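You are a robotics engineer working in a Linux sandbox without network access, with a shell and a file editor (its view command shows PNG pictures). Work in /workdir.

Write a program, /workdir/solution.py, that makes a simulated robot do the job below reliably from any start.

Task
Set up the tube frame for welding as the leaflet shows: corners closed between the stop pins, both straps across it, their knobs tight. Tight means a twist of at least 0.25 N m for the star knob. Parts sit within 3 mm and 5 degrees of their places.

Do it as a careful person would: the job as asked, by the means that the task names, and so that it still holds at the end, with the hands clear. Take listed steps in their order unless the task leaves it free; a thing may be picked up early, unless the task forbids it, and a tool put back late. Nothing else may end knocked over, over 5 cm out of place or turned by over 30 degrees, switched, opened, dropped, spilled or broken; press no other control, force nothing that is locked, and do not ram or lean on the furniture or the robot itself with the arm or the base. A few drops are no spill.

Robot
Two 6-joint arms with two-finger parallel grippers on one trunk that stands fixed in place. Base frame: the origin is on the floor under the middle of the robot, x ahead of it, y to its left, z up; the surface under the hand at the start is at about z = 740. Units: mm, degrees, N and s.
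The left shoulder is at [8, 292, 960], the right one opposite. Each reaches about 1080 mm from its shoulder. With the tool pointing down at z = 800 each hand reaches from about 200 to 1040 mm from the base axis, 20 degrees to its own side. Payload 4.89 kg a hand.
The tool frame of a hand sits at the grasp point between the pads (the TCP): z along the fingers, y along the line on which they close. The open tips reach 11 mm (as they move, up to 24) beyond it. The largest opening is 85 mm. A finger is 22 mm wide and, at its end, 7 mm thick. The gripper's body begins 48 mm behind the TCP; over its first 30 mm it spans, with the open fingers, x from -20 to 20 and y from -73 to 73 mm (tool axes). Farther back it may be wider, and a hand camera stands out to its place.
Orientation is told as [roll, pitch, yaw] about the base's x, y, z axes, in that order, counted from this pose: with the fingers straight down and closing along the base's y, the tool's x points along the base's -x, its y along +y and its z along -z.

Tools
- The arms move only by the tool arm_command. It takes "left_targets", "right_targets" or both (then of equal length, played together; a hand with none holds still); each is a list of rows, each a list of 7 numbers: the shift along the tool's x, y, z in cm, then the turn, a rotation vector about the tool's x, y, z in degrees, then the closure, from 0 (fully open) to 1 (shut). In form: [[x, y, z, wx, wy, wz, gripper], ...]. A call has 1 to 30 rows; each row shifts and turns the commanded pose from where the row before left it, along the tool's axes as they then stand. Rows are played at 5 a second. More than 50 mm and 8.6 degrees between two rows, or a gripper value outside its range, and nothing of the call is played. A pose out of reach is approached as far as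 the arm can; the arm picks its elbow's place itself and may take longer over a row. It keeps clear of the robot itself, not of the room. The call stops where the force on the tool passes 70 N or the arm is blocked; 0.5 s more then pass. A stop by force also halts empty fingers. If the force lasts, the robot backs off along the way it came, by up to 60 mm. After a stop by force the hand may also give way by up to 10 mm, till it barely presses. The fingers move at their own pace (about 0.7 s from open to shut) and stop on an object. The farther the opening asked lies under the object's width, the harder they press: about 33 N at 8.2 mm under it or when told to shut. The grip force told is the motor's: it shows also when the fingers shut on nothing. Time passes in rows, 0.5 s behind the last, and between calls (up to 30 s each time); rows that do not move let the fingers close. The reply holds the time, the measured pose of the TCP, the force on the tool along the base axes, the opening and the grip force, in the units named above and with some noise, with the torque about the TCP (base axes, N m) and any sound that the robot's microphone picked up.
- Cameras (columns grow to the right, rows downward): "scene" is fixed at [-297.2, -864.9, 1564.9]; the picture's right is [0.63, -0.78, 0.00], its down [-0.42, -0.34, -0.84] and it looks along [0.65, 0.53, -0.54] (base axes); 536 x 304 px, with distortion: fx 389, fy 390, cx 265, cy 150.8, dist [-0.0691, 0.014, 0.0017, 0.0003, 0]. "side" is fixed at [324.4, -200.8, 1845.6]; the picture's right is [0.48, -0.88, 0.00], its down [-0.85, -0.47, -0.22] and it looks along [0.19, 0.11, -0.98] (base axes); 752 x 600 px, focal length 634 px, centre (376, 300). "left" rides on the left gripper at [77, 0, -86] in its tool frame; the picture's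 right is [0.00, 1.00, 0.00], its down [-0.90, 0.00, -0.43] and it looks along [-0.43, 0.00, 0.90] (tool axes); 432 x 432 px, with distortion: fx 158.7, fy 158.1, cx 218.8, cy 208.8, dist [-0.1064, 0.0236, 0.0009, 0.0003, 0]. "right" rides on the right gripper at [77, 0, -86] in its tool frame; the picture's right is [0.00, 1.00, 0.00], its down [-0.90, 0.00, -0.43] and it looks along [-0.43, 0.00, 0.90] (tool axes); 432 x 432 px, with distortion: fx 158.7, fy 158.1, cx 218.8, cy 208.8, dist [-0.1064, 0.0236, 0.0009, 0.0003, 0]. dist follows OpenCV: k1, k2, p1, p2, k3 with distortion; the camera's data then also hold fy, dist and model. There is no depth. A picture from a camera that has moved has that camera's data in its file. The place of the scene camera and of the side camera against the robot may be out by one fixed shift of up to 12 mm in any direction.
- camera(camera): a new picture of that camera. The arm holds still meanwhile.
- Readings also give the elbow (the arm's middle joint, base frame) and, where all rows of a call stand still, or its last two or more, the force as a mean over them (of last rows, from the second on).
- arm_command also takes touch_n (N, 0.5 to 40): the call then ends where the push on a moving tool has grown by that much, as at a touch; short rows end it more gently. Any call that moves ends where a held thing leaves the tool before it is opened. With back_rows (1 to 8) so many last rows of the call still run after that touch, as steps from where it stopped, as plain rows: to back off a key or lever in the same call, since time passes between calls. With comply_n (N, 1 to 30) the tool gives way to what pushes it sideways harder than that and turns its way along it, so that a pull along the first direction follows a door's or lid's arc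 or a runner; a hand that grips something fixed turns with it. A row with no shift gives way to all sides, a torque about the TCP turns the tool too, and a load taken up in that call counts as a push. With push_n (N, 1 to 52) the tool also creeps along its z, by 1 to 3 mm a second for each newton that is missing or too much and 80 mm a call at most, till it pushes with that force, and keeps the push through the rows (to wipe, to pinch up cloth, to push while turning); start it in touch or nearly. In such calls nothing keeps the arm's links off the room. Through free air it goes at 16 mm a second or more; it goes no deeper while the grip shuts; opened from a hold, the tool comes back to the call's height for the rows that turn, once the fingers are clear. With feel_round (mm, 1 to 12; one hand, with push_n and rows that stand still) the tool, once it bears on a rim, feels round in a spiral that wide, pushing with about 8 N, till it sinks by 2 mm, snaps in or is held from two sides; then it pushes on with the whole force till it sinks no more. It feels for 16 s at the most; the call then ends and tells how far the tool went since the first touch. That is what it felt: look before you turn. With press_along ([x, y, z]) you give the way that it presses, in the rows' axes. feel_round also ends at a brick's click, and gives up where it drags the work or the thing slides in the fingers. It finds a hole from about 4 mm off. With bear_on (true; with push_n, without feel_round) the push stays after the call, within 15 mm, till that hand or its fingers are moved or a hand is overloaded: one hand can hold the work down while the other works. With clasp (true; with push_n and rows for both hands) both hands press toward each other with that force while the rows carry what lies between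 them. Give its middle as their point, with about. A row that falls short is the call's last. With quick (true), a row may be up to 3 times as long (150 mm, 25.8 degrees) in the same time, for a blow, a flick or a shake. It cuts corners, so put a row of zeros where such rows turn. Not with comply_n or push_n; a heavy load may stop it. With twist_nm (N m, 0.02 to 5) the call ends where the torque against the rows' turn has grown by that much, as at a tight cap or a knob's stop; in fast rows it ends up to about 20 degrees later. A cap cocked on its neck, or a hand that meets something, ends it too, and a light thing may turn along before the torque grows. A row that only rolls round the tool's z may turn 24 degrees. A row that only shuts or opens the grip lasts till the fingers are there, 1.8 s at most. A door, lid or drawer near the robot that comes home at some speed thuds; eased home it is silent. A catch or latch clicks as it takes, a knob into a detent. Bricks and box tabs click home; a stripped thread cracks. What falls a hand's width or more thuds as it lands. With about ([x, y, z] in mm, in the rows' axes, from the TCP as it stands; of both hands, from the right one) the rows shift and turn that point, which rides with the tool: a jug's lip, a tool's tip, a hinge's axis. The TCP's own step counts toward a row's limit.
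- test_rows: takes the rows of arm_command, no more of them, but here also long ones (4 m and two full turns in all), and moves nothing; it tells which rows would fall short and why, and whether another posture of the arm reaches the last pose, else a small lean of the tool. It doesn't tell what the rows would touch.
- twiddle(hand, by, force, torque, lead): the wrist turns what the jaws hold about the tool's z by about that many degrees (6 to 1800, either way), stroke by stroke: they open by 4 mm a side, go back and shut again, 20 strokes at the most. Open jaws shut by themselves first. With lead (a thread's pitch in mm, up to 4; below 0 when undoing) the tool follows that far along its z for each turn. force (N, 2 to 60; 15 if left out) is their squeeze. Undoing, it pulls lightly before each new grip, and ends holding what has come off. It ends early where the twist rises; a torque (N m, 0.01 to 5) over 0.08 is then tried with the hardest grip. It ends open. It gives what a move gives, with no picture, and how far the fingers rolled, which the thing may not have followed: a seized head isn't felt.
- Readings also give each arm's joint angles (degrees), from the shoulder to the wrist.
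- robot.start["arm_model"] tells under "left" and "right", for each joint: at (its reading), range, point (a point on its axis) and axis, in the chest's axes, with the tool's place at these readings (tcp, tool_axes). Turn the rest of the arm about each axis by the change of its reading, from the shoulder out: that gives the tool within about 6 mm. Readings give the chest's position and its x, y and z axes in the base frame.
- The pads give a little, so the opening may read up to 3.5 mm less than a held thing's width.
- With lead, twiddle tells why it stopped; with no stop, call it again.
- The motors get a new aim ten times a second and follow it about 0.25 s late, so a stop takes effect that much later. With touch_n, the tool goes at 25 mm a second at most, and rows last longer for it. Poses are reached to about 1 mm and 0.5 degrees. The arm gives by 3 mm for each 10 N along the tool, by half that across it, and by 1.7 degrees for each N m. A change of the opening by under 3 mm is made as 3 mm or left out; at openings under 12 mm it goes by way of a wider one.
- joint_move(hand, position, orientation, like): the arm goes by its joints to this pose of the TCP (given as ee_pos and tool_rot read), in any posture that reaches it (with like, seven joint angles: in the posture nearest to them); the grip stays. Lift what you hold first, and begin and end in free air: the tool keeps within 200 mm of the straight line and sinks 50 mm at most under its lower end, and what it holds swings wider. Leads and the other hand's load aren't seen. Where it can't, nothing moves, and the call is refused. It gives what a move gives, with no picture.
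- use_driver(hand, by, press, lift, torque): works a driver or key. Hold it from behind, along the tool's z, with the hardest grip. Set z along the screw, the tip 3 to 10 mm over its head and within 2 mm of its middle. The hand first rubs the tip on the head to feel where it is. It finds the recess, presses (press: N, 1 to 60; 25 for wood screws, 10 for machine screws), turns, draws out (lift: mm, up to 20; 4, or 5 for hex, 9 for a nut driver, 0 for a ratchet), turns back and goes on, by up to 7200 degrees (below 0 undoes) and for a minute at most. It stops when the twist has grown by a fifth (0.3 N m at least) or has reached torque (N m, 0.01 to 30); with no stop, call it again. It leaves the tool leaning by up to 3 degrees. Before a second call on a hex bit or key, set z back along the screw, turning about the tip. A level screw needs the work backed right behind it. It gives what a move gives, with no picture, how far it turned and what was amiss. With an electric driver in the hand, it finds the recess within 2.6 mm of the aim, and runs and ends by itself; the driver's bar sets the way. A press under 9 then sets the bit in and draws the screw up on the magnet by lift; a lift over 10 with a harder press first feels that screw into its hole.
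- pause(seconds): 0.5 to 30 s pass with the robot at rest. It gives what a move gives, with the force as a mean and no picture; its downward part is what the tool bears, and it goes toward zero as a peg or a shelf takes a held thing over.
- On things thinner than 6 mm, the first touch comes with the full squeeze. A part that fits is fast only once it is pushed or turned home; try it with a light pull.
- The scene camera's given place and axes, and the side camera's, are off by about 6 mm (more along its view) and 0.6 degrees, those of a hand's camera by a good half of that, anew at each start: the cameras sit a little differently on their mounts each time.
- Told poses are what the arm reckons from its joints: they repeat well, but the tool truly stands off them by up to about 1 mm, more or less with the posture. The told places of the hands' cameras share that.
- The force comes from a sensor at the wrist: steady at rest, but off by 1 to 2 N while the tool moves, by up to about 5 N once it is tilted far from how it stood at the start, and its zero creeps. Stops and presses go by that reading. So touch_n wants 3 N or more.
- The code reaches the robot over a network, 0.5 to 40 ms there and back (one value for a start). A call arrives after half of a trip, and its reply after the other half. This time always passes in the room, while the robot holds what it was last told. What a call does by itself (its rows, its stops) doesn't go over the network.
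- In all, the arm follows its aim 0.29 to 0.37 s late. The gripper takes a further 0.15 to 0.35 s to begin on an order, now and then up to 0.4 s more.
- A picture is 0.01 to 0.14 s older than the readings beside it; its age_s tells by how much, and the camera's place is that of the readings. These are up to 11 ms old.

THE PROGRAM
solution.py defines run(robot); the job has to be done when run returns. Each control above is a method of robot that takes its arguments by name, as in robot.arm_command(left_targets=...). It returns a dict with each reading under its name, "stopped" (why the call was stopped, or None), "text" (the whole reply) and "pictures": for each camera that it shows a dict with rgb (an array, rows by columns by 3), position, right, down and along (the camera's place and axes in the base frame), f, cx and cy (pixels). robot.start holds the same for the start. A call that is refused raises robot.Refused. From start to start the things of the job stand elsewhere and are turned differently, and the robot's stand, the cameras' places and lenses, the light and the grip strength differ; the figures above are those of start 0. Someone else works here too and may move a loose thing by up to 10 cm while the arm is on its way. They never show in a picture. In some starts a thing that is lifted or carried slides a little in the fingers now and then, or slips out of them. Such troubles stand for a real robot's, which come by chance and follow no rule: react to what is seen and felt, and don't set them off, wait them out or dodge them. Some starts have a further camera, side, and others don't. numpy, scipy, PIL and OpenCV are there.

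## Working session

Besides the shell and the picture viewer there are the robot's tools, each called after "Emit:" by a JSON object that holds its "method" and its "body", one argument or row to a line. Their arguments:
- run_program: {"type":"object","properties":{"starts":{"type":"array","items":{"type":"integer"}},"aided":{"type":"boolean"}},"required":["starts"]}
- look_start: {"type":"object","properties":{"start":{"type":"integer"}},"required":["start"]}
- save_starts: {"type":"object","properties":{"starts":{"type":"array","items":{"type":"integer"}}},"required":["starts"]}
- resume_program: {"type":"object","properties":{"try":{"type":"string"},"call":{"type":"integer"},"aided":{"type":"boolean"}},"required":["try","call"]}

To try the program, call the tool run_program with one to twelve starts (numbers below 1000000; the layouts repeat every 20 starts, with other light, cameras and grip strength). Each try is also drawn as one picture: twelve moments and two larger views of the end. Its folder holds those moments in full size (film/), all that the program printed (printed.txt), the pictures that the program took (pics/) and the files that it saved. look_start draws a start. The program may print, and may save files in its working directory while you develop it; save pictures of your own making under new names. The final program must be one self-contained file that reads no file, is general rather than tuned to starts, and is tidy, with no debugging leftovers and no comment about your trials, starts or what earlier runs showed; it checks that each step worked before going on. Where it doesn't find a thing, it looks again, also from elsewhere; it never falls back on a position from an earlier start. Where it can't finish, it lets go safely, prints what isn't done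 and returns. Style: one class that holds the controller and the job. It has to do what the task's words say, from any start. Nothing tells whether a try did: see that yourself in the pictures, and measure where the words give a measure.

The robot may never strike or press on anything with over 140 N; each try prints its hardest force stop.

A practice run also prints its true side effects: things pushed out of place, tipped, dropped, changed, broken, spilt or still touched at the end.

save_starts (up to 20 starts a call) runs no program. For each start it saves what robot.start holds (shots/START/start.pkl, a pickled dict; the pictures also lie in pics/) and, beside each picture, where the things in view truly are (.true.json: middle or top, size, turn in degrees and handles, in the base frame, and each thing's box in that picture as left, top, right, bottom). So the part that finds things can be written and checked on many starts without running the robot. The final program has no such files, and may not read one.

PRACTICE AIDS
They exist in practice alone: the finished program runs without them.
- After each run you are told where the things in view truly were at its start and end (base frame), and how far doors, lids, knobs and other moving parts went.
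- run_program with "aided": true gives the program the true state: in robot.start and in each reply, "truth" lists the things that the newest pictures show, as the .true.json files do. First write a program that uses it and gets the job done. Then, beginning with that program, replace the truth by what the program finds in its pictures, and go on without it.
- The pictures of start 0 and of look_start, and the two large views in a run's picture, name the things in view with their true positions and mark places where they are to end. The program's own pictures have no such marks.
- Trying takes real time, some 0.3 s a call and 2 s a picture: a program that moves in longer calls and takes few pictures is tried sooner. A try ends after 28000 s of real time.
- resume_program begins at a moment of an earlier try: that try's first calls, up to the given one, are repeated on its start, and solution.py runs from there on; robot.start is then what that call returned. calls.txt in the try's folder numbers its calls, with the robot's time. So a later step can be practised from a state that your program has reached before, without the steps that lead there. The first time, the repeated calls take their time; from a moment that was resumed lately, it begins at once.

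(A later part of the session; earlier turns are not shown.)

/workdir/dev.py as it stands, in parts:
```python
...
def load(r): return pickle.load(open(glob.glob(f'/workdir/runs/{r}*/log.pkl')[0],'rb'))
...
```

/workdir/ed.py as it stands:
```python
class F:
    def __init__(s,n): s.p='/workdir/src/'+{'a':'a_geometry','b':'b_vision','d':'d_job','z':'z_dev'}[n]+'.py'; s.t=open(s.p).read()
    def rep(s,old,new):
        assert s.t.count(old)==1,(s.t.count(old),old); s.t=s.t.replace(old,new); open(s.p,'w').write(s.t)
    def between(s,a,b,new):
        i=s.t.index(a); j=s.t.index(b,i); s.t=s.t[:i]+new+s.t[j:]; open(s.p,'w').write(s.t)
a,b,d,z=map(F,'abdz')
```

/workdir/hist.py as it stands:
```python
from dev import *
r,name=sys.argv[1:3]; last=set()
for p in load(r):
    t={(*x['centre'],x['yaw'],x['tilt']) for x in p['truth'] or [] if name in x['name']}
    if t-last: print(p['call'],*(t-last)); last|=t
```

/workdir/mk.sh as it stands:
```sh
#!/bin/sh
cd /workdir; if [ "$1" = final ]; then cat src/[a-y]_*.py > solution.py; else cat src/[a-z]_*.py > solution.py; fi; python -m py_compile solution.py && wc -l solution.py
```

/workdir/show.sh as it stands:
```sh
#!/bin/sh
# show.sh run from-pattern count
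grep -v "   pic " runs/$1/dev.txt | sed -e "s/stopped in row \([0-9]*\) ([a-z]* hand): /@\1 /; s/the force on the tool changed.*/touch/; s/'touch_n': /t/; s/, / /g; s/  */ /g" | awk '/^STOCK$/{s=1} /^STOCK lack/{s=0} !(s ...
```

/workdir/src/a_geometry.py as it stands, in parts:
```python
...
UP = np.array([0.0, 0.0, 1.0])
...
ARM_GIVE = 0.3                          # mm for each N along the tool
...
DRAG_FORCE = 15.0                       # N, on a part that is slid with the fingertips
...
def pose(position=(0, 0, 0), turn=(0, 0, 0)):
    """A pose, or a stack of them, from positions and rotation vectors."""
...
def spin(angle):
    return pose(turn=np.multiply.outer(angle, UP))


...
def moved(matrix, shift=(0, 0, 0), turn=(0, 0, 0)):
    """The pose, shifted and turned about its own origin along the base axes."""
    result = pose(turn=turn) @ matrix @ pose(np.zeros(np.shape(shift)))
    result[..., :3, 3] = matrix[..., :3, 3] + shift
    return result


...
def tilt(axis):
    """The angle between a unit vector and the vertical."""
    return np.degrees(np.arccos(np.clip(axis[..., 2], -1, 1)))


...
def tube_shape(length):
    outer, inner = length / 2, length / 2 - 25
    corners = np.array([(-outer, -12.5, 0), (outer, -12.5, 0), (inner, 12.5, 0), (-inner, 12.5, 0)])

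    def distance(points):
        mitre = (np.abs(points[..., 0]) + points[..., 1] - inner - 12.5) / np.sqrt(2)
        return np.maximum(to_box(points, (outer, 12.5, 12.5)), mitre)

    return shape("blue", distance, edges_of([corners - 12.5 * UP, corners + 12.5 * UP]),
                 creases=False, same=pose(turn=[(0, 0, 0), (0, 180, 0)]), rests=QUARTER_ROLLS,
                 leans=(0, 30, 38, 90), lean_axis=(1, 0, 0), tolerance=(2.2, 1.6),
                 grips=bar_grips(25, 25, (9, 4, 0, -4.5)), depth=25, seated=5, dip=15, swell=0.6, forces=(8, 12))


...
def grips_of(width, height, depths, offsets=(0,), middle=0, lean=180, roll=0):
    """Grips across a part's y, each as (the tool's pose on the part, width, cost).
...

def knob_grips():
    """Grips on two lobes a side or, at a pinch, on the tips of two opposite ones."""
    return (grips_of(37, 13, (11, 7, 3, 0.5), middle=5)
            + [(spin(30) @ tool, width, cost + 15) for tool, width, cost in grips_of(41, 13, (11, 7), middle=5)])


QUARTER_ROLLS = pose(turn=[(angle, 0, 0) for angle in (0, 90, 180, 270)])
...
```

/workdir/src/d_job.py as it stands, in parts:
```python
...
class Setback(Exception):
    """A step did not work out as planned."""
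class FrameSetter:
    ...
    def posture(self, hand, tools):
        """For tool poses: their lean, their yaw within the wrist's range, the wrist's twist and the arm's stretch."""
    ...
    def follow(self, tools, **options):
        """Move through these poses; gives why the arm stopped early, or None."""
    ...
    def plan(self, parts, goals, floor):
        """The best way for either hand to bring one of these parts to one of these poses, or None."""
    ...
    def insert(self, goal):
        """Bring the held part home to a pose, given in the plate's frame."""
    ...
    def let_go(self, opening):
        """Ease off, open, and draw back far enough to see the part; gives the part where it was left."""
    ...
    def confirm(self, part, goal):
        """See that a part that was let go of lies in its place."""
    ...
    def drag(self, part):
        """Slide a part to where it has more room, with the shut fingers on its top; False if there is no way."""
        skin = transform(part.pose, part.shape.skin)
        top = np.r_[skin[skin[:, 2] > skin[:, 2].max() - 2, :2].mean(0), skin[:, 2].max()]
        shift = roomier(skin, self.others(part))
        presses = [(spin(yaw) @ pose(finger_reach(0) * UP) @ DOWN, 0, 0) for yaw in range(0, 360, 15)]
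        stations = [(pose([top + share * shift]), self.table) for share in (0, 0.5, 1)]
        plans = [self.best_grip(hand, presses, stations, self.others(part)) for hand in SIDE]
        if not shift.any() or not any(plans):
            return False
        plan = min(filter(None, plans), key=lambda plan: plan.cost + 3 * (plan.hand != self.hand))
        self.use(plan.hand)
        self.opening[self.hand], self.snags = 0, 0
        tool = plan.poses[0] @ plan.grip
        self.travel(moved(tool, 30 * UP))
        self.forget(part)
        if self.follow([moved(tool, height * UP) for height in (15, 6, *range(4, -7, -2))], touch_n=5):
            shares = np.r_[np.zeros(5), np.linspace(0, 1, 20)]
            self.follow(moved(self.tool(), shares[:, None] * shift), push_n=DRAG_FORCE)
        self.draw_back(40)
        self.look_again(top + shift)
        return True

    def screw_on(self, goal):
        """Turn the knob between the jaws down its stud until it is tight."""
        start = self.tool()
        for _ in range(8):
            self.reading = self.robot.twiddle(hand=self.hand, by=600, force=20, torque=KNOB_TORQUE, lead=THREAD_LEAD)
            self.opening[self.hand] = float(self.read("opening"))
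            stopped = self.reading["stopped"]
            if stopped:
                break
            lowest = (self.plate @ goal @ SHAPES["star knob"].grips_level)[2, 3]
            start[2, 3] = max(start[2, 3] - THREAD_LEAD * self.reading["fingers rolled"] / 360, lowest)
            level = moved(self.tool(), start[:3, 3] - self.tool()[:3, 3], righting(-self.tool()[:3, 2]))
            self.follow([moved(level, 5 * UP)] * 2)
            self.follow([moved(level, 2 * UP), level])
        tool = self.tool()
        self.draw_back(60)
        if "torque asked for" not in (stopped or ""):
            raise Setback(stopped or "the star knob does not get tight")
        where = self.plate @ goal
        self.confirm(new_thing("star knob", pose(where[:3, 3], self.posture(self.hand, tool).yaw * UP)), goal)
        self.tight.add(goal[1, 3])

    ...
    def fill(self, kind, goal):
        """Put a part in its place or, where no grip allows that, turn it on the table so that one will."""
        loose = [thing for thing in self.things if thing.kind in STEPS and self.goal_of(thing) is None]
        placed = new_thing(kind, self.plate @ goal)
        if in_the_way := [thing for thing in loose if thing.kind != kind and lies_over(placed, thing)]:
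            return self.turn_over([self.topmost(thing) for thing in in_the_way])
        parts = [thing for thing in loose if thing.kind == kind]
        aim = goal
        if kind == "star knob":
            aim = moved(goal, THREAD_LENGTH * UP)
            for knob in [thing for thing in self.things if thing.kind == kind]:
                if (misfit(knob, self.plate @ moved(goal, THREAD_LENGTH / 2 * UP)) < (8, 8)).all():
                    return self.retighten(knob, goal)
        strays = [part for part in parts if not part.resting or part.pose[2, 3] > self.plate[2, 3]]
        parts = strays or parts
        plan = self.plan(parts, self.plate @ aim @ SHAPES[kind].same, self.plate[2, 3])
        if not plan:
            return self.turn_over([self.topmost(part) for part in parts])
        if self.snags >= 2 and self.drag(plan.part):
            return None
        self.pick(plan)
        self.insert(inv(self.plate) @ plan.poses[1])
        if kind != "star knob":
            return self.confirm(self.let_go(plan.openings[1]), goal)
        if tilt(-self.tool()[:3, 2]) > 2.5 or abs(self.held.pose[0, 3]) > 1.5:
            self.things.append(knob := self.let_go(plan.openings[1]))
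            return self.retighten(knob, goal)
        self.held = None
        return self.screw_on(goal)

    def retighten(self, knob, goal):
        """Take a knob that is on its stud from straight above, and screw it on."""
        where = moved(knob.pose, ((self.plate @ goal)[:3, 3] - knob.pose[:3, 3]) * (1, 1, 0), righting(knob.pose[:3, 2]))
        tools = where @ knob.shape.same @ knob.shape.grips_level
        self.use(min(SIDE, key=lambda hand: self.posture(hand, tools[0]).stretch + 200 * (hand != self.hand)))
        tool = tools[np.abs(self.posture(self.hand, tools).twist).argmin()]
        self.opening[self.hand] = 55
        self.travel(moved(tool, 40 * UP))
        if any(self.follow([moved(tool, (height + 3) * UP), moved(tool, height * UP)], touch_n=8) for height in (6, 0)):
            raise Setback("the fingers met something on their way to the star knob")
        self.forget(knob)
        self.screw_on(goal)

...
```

```bash
cd /workdir; ls hook.py 2>&1; ./show.sh 026_start26 "after call 352" 50 | sed "s/'press_along': [^}]*//" | grep -v "fit plate\|test " | cut -c1-165; python hist.py 026 knob
```

```text
ls: cannot access 'hook.py': No such file or directory
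FILL star knob [ 0. -50.] after call 352 cpu 9
PLAN 0.0s ('right' 6.0 array([ 0. 0. 16.81]) [(0.0 -11.0) (0.0 0.0)] [48 48])
 c 353 t773 r [808.8 -323.7 833.3] [0.2 0.0 -11.0] F [0.4 -0.7 0.9] T [0.09 0.07 0.01] op 48.5 
 fit star knob [ 809.18 -324.09 751.72] yaw 169.1 tilt 0.0 R e0.97 c0.81 n114 | err [ 0.18 -0.09 0.72] yaw 109.0 tilt 0
 c 355 t774 r [809.6 -324.1 795.5] [0.2 0.1 -11.0] F [-0.1 -0.4 0.7] T [0.05 -0.01 0.01] op 48.5 
 c 356 t776 r {t8} [809.2 -324.3 775.9] [-0.4 -0.3 -10.5] F [0.3 -0.4 0.5] T [0.06 0.06 0.02] op 48.5 
 c 357 t777 r {t8} [809.4 -324.2 768.5] [0.2 0.0 -11.0] F [0.3 -0.1 0.8] T [0.01 0.06 0.02] op 48.5 
 c 358 t778 r [809.5 -324.2 768.6] [0.2 0.0 -11.0] F [0.2 -0.1 1.0] T [-0.01 0.04 0.02] op 36.8 
 fit star knob [ 809.29 -323.79 751.73] yaw 169.3 tilt 0.2 e0.92 c0.65 n112 | err [ 0.29 0.21 -0.27] yaw 109.0 tilt 0
 fit star knob [ 809.28 -323.79 751.73] yaw 169.1 tilt 0.2 e0.91 c0.66 n112 | err [ 0.28 0.21 -0.27] yaw 109.0 tilt 0
HOLD star knob guess err [ 0.19 -0.08 -0.28] yaw 109.0 tilt 0 tilt 0.2 => chosen err [ 0.28 0.21 -0.27] tilt 0.2
 c 360 t784 r [664.9 -90.0 857.9] [0.0 0.1 0.0] F [0.2 -0.3 0.2] T [0.04 0.03 0.01] op 36.8 
 fit star knob [665.02 -90.17 840.72] yaw -179.7 tilt 1.5 e0.94 c0.33 n112 | err [ 0.02 -0.17 -0.28] yaw 120.0 tilt 0
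 fit star knob [664.54 -90.18 841.17] yaw -179.7 tilt 0.2 e0.93 c0.33 n112 | err [-0.46 -0.18 0.17] yaw 120.0 tilt 0
HOLD star knob guess err [-0.42 0.3 0.03] yaw 120.0 tilt 0 tilt 0.1 => chosen err [-0.46 -0.18 0.17] tilt 0.2
 c 362 t785 r {t10} [664.6 -90.3 850.5] [0.0 0.1 0.0] F [0.4 -0.4 0.6] T [0.05 0.06 0.02] op 36.8 
 height 6.2
 c 363 t787 r {t4} [665.4 -90.0 844.6] [-0.1 0.3 -0.5] F [-2.7 -1.7 -1.9] T [0.04 0.09 0.02] op 36.8 @6 touch
 height 0.3
 c 364 t808 r {'by': 600 'force': 20 'torque': 0.45 'lead': 1.5} [669.2 -93.2 844.4] [0.1 0.5 49.8] F [0.3 -0.4 0.8] T [0.06 0.04 0.01] op 0.0 the grip shut on nothi
 c 365 t810 r [668.5 -93.4 904.5] [0.1 0.5 49.8] F [0.2 -0.4 0.3] T [0.04 0.03 -0.01] op 0.0 
SETBACK the grip shut on nothing
RECOVER after call 365
 c 366 t811 r [668.6 -93.4 904.9] [0.1 0.5 49.8] F [0.1 -0.4 0.4] T [0.04 0.02 -0.01] op 10.0 
 c 367 t812 r [668.7 -93.5 944.9] [0.1 0.5 49.8] F [0.3 -0.2 0.1] T [0.02 0.06 -0.01] op 10.0 
 c 368 t816 r [678.4 6.7 912.1] [-0.1 -0.1 -0.1] F [0.4 -0.4 0.8] T [0.06 0.08 0.02] op 85.2 
 c 370 t818 r [799.1 -93.6 911.6] [0.0 0.1 0.0] F [-0.1 -0.3 0.6] T [0.04 0.0 0.0] op 85.2 
 c 372 t820 r [678.9 -193.9 911.8] [0.0 0.1 0.0] F [0.3 0.1 0.6] T [-0.01 0.07 -0.01] op 85.2 
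STOCK
 SEARCH star knob [ 681.58 -118.4 790.65] yaw 37.3 tilt 90.0 R e0.70 c0.74 n260 | err [ 0.58 -0.4 -0.35] yaw 37.0 tilt 90
STOCK lacking [] gaps [1.3 1.7 1.2 1.7]
FILL star knob [ 0. -50.] after call 373 cpu 19
PLAN 0.5s None
PLAN 0.4s None
PLAN 0.7s None
PLAN 1.0s None
PLAN 1.9s None
 c 374 t838 r [684.7 -121.8 864.4] [0.0 0.1 0.0] F [0.3 -0.6 1.0] T [0.09 0.05 0.01] op 0.0 
 c 375 t841 r {t5} [684.5 -122.8 832.9] [0.0 0.1 0.0] F [0.1 -0.8 1.5] T [0.09 0.02 0.02] op 0.0 @7 touch
 c 376 t847 r {'push_n': 15.0} [683.5 -132.7 834.4] [0.4 -0.8 0.0] F [2.8 1.3 15.0] T [0.11 -0.08 0.0] op 0.0 
 c 377 t848 r [681.6 -134.5 866.9] [0.2 -0.1 0.0] F [0.3 -0.3 0.4] T [0.04 0.05 -0.01] op 0.0 
 c 378 t850 r [690.8 -32.9 912.2] [0.0 -0.1 0.0] F [0.3 -0.5 0.3] T [0.06 0.04 0.0] op 85.2 
 c 380 t852 r [812.3 -134.9 912.2] [0.0 -0.1 0.0] F [0.3 -0.3 0.4] T [0.04 0.05 0.01] op 85.2 
 c 382 t854 r [691.6 -234.2 912.5] [0.0 -0.1 0.0] F [0.4 -0.4 0.7] T [0.05 0.09 0.0] op 85.2 
STOCK
 SEARCH star knob [ 680.61 -119.45 790.66] yaw 36.8 tilt 90.0 R e0.75 c0.64 n310 | err [-0.39 -0.45 -0.34] yaw 37.0 tilt 90
STOCK lacking [] gaps [1.4 1.7 1.4 1.8]
FILL star knob [ 0. -50.] after call 383 cpu 36
PLAN 0.5s None
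PLAN 0.4s None
328 (665.0, 10.0, 818.0, 149.0, 0) (894.0, -232.0, 753.0, 135.0, 175)
341 (893.0, -231.0, 753.0, 136.0, 175)
348 (809.0, -324.0, 751.0, 109.0, 0)
359 (809.0, -324.0, 752.0, 109.0, 0)
361 (665.0, -90.0, 841.0, 120.0, 0)
369 (681.0, -118.0, 791.0, 37.0, 90)
379 (681.0, -119.0, 791.0, 37.0, 90)
389 (682.0, -121.0, 791.0, 39.0, 90)
399 (681.0, -122.0, 791.0, 40.0, 90)
409 (681.0, -125.0, 791.0, 40.0, 90)
439 (680.0, -126.0, 791.0, 40.0, 90)
449 (679.0, -127.0, 791.0, 41.0, 90)
```

```bash
cd /workdir && cat > t35.py <<'E'
import pickle,glob,numpy as np,sys
np.set_printoptions(suppress=True,precision=1,linewidth=200)
for d in sum([sorted(glob.glob('runs/'+p)) for p in sys.argv[1:]],[]):
    M=pickle.load(open(d+'/moves.pkl','rb'))
    for i,m in enumerate(M):
        if 'by' in m[2] and not any('by' in x[2] for x in M[max(0,i-3):i]):
            h=m[1]; p=M[i-1][7]; P=np.array(p[h+'_ee_pos']); S=np.r_[np.round((P[0]-15)/50)*50+15,np.round((P[1]-10)/50)*50+10,844]
            s='%s %d %s %s F%s %s |'%(d[5:].replace('start',''),m[0],'f' if any('feel_round' in x[2] for x in M[i-2:i]) else 't' if p['stopped'] else '-',P-S,np.array(p[h+'_contact_force']),'')
            for x in M[i:i+10:3]:
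                if 'by' in x[2]: s+=' %s %d'%(np.array(x[7][h+'_ee_pos'])-S,x[7].get('fingers rolled',-1))
            print(' '.join(s.split()).replace('[ ','[').replace(' ]',']'))
E
python t35.py '020_*' '023_*' '026_*'; python - <<'E'
import pickle
M=pickle.load(open('/workdir/runs/026_start26/moves.pkl','rb'))
for m in M:
    if m[0]==364: print([l for l in m[7]['text'].split('\n') if not l.startswith(('left','chest'))])
E
```

```text
020_10 286 t [0.8 0.4 0.5] F[-0.3 0.2 1.1] | [0.7 0. -1.7] 600 [0.6 0.1 -3.4] 600 [0.6 0. -6.8] 600 [0.8 0.2 -8.3] 391
020_10 309 t [1.2 0. 0.8] F[0.5 0.7 -0.2] | [0.9 -0.2 -1.6] 600 [0.5 -0.2 -3.7] 600 [1.1 -0.2 -6.6] 600 [-0.2 -0.3 -8.1] 368
020_11 283 t [-0.1 -0.2 0.1] F[0.6 0.5 0.2] | [0.2 -0.1 -2.6] 600 [-0.2 0. -4.] 600 [0.5 -0.2 -6.7] 600 [-0.2 0.1 -9.] 364
020_11 306 t [0. -0.2 0.5] F[1.2 1. -0.1] | [0.5 -0.6 -0.9] 600 [0.4 -0.5 -4.1] 600 [-0.4 -0.1 -5.5] 600 [0.1 0. -9.1] 394
020_14 308 t [0.4 0.3 -5.5] F[0. 0.6 0.4] | [0.2 -0.1 -7.8] 600 [0.1 -0.4 -8.8] 600 [-0.1 -0.2 -11.2] 600 [0. -0.2 -9.5] 381
020_14 331 t [-0.1 -0.9 -0.1] F[-0.5 0.1 0.7] | [0.4 0. -2.4] 600 [0.4 -0.3 -4.3] 600 [-0.2 -0.3 -5.9] 600 [-0.1 -0.3 -7.8] 371
020_16 309 t [-0.4 -0.6 0.8] F[0. 0.2 0.9] | [-0.8 -0.5 -1.2] 600 [-0.6 -0.6 -3.] 600 [-0.1 0.1 -6.1] 600 [-0.3 -0.3 -6.7] 381
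020_16 332 t [-0.9 -1. 1.2] F[0.2 0.9 0.8] | [0. 0.1 0.1] 600 [-0.8 0. -2.7] 600 [-0.8 -0.5 -4.8] 600 [-0.5 -0.2 -7.5] 371
020_17 383 t [0.2 -1. 0.5] F[0.8 0.7 -1.] | [0.8 -0.9 0.7] 600 [0.4 -0.5 -3.5] 600 [0.2 -0.4 -5.4] 600 [0.5 -0.5 -9.1] 551
020_17 406 t [0.5 -0.4 0.3] F[2. -1.5 -0.3] | [0.4 -0.8 -1.6] 600 [0. -0.6 -4.6] 600 [0.4 -0.6 -6.6] 600 [0. -0.4 -8.] 368
020_19 289 t [0. 0. 0.6] F[0.2 0.2 -1.6] | [0.1 0. -0.8] 600 [0.3 -0.1 -3.9] 600 [-0.1 0.3 -6.3] 600 [0.2 -0.2 -8.3] 390
020_19 318 - [0.1 -0.2 -0.3] F[0.1 -0.2 -1.5] | [0.2 0.1 -2.1] 600 [-0.1 -0.3 -3.7] 600 [-0.2 -0.6 -6.4] 600 [-0.1 0. -9.2] 366
020_8 292 t [0.7 0.3 0.1] F[0.2 -0.8 0.4] | [0.7 0.3 -1.7] 600 [0.5 0.2 -3.9] 600 [0.4 0. -7.7] 600 [0.4 0.2 -9.4] 383
020_8 315 t [0.2 0.1 0.5] F[0.4 -0.6 0.9] | [0.3 -0.1 -1.6] 600 [0.8 -0.6 -4.6] 600 [0.3 -0.2 -6.3] 600 [0.9 0.4 -7.7] 371
023_20 524 t [0.7 -0.7 0.2] F[-0.7 -0.6 -1.2] | [0.6 -0.1 -1.2] 600 [0.6 -0.5 -5.] 600 [0.4 -0.5 -6.2] 600 [0.3 -0.5 -8.4] 382
023_21 461 t [0.4 0.2 -0.1] F[0.9 -0.2 -0.8] | [0.3 0. -1.9] 600 [0.2 0. -4.3] 600 [-0.2 -0.6 -7.4] 600 [0.2 -0.1 -9.] 371
023_21 520 t [0.3 0.1 -0.1] F[0.2 -0.5 -0.2] | [0.3 0.1 -2.3] 600 [0.3 -0.1 -4.5] 600 [0.6 -0.2 -7.4] 600 [0.9 0.6 -9.6] 374
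023_22 359 t [-0.3 0.6 1.5] F[-0.6 0.6 0.6] | [-0.1 1.2 -0.7] 600 [-0.1 0.6 -3.3] 600 [-0.3 1.3 -4.9] 600 [-0.6 0.9 -8.1] 381
023_22 382 t [0.1 1.2 0.3] F[-0.6 0.4 0.7] | [0.3 1.1 -2.7] 600 [-0.1 0.8 -4.5] 600 [-0.2 0.9 -6.8] 600 [0.2 1. -8.2] 391
023_24 339 t [0.1 -0.1 1.] F[-1. -0.7 1.] | [0. -0.4 -0.7] 600 [0.1 -0.2 -4.] 600 [-0.1 0. -6.2] 600 [0.4 -0.1 -7.4] 383
023_24 425 - [-0.3 -0.3 1.6] F[-0.9 -0.7 -0.7] | [-0.3 -0.1 -0.2] 600 [-0.4 -0.5 -2.7] 600 [0. -0.3 -4.4] 600 [0. -0.1 -5.9] 374
023_25 297 t [0.3 0.4 0.4] F[1. -0.2 0.2] | [0.2 0. -1.9] 600 [0.1 0. -3.8] 600 [0.1 -0.3 -6.5] 600 [0.5 -0.5 -8.9] 389
023_25 320 t [1. -0.3 0.1] F[0.2 -0.3 0.1] | [-0.1 0.1 -2.2] 600 [-0.2 -0.4 -4.5] 600 [0.4 -0.5 -6.1] 600 [0.1 -0.3 -8.9] 390
023_26 303 t [0.4 -0.1 -0.2] F[-0.5 -0.3 0.9] | [0.2 -0.3 -2.4] 600 [0. -0.3 -4.2] 600 [-0.2 -0.5 -7.7] 600 [0.1 -0.1 -9.1] 371
023_26 393 - [-0.2 0.4 -2.5] F[0.1 -0.7 0.4] | [-0.2 0.2 -4.5] 600 [0.1 -0.6 -5.8] 600 [0.2 -0.1 -8.9] 600 [0.1 -0.4 -9.] 365
023_27 466 t [-0.5 0.1 0.5] F[-0.9 -0.6 0.3] | [-0.5 0.2 -1.8] 600 [-0.6 0. -3.4] 600 [-0.9 -0.4 -7.2] 600 [-0.6 0.2 -8.9] 375
023_27 498 - [0.3 0.3 1.5] F[0.2 -0.4 0.3] | [0.4 0.7 1.3] 600 [0.9 0.9 -1.9] 600 [0.4 1.1 -6.] 600 [0.5 0.9 -7.3] 376
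026_26 364 t [0.4 0. 0.6] F[-2.7 -1.7 -1.9] | [4.2 -3.2 0.4] 130
['time_s: 808.1', 'right_ee_pos: [669.2, -93.2, 844.4]', 'right_tool_rot: [0.1, 0.5, 49.8]', 'right_contact_force: [0.3, -0.4, 0.8]', 'right_mean force: [0.19, -0.4, 0.77]', 'right_wrist_torque: [0.06, 0.04, 0.01]', 'right_opening: 0.0', 'right_finger_force: 36.2', 'right_joint angles: [17.1, 36.4, 0.0, 86.8, 122.7, 90.2, -32.7]', 'right_elbow: [299.0, -338.9, 1302.1]', 'fingers rolled: 130.0', 'strokes: 2', 'stopped: the grip shut on nothing']
```

```bash
cd /workdir && python - <<'E'
from ed import *
d.between('''        self.insert(inv(self.plate) @ plan.poses[1])
        if kind != "star knob":''','''    def retighten(''','''        if kind == "star knob":
            return self.put_on(plan, goal)
        self.insert(inv(self.plate) @ plan.poses[1])
        return self.confirm(self.let_go(plan.openings[1]), goal)

    def put_on(self, plan, goal):
        """Set the held knob on its stud and screw it on, with a new grip if this one is not along its axis."""
        for _ in range(3):
            self.insert(inv(self.plate) @ plan.poses[1])
            if tilt(-self.tool()[:3, 2]) > 2.5 or abs(self.held.pose[0, 3]) > 1.5:
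                self.things.append(knob := self.let_go(plan.openings[1]))
                return self.retighten(knob, goal)
            if self.start_thread():
                self.held = None
                return self.screw_on(goal)
        raise Setback("the star knob does not catch on its thread")

''')
d.rep('''    def screw_on(self, goal):''','''    def start_thread(self):
        """Turn the held knob under a light push, and back if it binds; tells whether it then holds against a pull."""
        tool = self.tool()
        angles = np.r_[0, 0, np.arange(0, min(self.posture(self.hand, tool).twist + 160, 150), 7.5)]
        if self.follow(moved(tool, turn=-angles[:, None] * UP), push_n=4, twist_nm=0.15):
            self.follow([tool])
        tool = self.tool()
        caught = self.follow([moved(tool, height * UP) for height in np.arange(1, 8)], touch_n=6)
        if caught:
            self.follow([tool])
        return bool(caught)

    def screw_on(self, goal):''')
d.rep("shares = np.r_[np.zeros(5), np.linspace(0, 1, 20)]","shares = np.r_[np.zeros(5), np.linspace(0, 1 + ARM_GIVE * DRAG_FORCE / norm(shift), 20)]")
a.between('''def knob_grips():''','''

QUARTER_ROLLS''','''def knob_grips():
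    """Grips on two lobes a side or, at a pinch, on the tips of two opposite ones or on the faces of the rim."""
    makeshift = grips_of(41, 13, (11, 7), middle=5) + grips_of(13, 37, (-11.5,), middle=5, lean=30, roll=90)
    return (grips_of(37, 13, (11, 7, 3, 0.5), middle=5)
            + [(spin(30) @ tool, width, cost + 15 + 20 * (width < 20)) for tool, width, cost in makeshift])
''')
E
./mk.sh && echo "026_start26 352" > resume.txt; head -3 runs/026_start26/calls.txt; tail -2 runs/026_start26/calls.txt | cut -c1-120
```

```text
1653 solution.py
1 2.6 s arm_command
2 5.4 s arm_command
3 5.4 s camera
463 1159.6 s camera
464 1171.6 s arm_command
```

```bash
cd /workdir && cat resume.txt && ls && cat mk.sh && wc -l src/* && grep -n "def " src/d_job.py
```

```text
026_start26 352
__pycache__
base.py
cal.pkl
cam.py
dev.py
e.py
ed.py
es.py
fills.txt
frame.py
hist.py
hold.py
holds.pkl
hook_drop.py
knobs.pkl
mk.sh
mont.py
new.txt
o.png
off.py
old.txt
pics
pins.pkl
res.pkl
resume.txt
runs
shots
show.sh
solution.py
src
start0
summ.py
t1.py
t10.py
t11.py
t12.py
t13.py
t2.py
t20.py
t21.py
t22.py
t23.py
t24.py
t25.py
t26.py
t27.py
t28.py
t29.py
t3.py
t30.py
t31.py
t32.py
t33.py
t34.py
t35.py
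t4.py
t5.py
t6.py
t7.py
t8.py
t9.py
tr.py
v
vis0.py
vis1.py
#!/bin/sh
cd /workdir; if [ "$1" = final ]; then cat src/[a-y]_*.py > solution.py; else cat src/[a-z]_*.py > solution.py; fi; python -m py_compile solution.py && wc -l solution.py
  402 src/a_geometry.py
  456 src/b_vision.py
  711 src/d_job.py
   84 src/z_dev.py
 1653 total
10:    def __init__(self, robot):
28:    def plate(self):
32:    def table(self):
37:    def read(self, name):
40:    def tool(self, hand=None):
45:    def posture(self, hand, tools):
57:    def way(self, hand, start, end, step=49, turn=8):
66:    def rows(self, hand, tools, **limits):
74:    def follow(self, tools, **options):
87:    def set_opening(self, opening):
91:    def upward(self, tool):
95:    def raised(self, tool, margin):
107:    def travel(self, end, step=45, margin=24):
120:    def park(self):
125:    def use(self, hand):
130:    def reachable(self, hand, tool):
141:    def look(self):
145:    def look_from(self, tool):
156:    def find_plate(self):
170:    def calibrate(self, plate):
183:    def survey(self):
188:    def look_round(self, point):
196:    def area(self, middle=None):
203:    def lacking(self):
208:    def others(self, thing):
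211:    def forget(self, thing):
214:    def take_stock(self, views, area, good=certain):
238:    def complete_stock(self, doubtful):
252:    def look_again(self, point):
255:    def get_ready(self):
276:    def effort(self, hand, tools, openings, floor):
291:    def crowding(tool, width, things):
299:    def best_grip(self, hand, grips, stations, things, limit=np.inf):
323:    def plan(self, parts, goals, floor):
337:    def lay_bys(self, model, lean, others, near):
350:    def pick(self, plan):
382:    def pull_out(self):
403:    def check_hold(self, view, doubt):
420:    def carry(self, where, lift):
425:    def lower(self, where, heights, touch, dip=0):
432:    def height_over(self, where):
435:    def insert(self, goal):
461:    def let_go(self, opening):
473:    def draw_back(self, distance):
477:    def confirm(self, part, goal):
487:    def set_down(self, where, opening):
494:    def drag(self, part):
517:    def start_thread(self):
529:    def screw_on(self, goal):
553:    def goal_of(self, thing):
563:    def covers(self, part):
567:    def topmost(self, part):
573:    def open_steps(self):
578:    def fill(self, kind, goal):
604:    def put_on(self, plan, goal):
616:    def retighten(self, knob, goal):
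629:    def turn_over(self, parts):
650:    def free_hand(self):
666:    def recover(self):
679:    def work(self):
694:    def run(self):
710:def run(robot):
```

Emit:
{"method": "resume_program", "body": {
  "try": "026_start26",
  "call": 352,
  "aided": true
}}

```text
start 26: the program ran to its end; ended at 986 s after 33 calls; force stops 0; side effects: none; picture: runs/027_start26/film.png
truly, at the start (base frame, mm): stop pin middle [525.0, -282.0, 766.0], turned -90.0 degrees; stop pin middle [525.0, -340.0, 766.0], turned -90.0 degrees; stop pin middle [525.0, -398.0, 766.0], turned -90.0 degrees; stop pin middle [585.0, -282.0, 766.0], turned -90.0 degrees; stop pin middle [585.0, -340.0, 766.0], turned -90.0 degrees; stop pin middle [585.0, -398.0, 766.0], turned -90.0 degrees; long mitered tube middle [684.0, 187.0, 752.0], turned 6.0 degrees; short mitered tube middle [600.0, 310.0, 752.0], turned -180.0 degrees; long mitered tube middle [598.0, 259.0, 752.0], turned 2.0 degrees; short mitered tube middle [563.0, 436.0, 752.0], turned 68.0 degrees; clamp strap middle [665.0, -294.0, 745.0], turned -99.0 degrees; clamp strap middle [728.0, -360.0, 745.0], turned -90.0 degrees; star knob middle [803.0, -305.0, 751.0], turned 105.0 degrees; star knob middle [903.0, -318.0, 751.0], turned -8.0 degrees
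truly, at the end (base frame, mm): stop pin middle [665.0, 110.0, 776.0], turned -56.0 degrees; stop pin middle [765.0, -140.0, 776.0], turned -85.0 degrees; stop pin middle [565.0, -140.0, 776.0], turned -66.0 degrees; stop pin middle [765.0, 60.0, 776.0], turned -71.0 degrees; stop pin middle [565.0, 60.0, 776.0], turned -53.0 degrees; stop pin middle [665.0, -190.0, 776.0], turned -73.0 degrees; long mitered tube middle [740.0, -40.0, 784.0], turned 90.0 degrees; short mitered tube middle [666.0, 84.0, 784.0], turned 180.0 degrees; long mitered tube middle [590.0, -41.0, 784.0], turned -90.0 degrees; short mitered tube middle [665.0, -164.0, 784.0], turned 0.0 degrees; clamp strap middle [665.0, -90.0, 802.0], turned 180.0 degrees; clamp strap middle [665.0, 10.0, 802.0], turned -180.0 degrees; star knob middle [665.0, 10.0, 818.0], turned 149.0 degrees; star knob middle [665.0, -90.0, 818.0], turned 84.0 degrees
The frame is set up and both knobs are tight.
```

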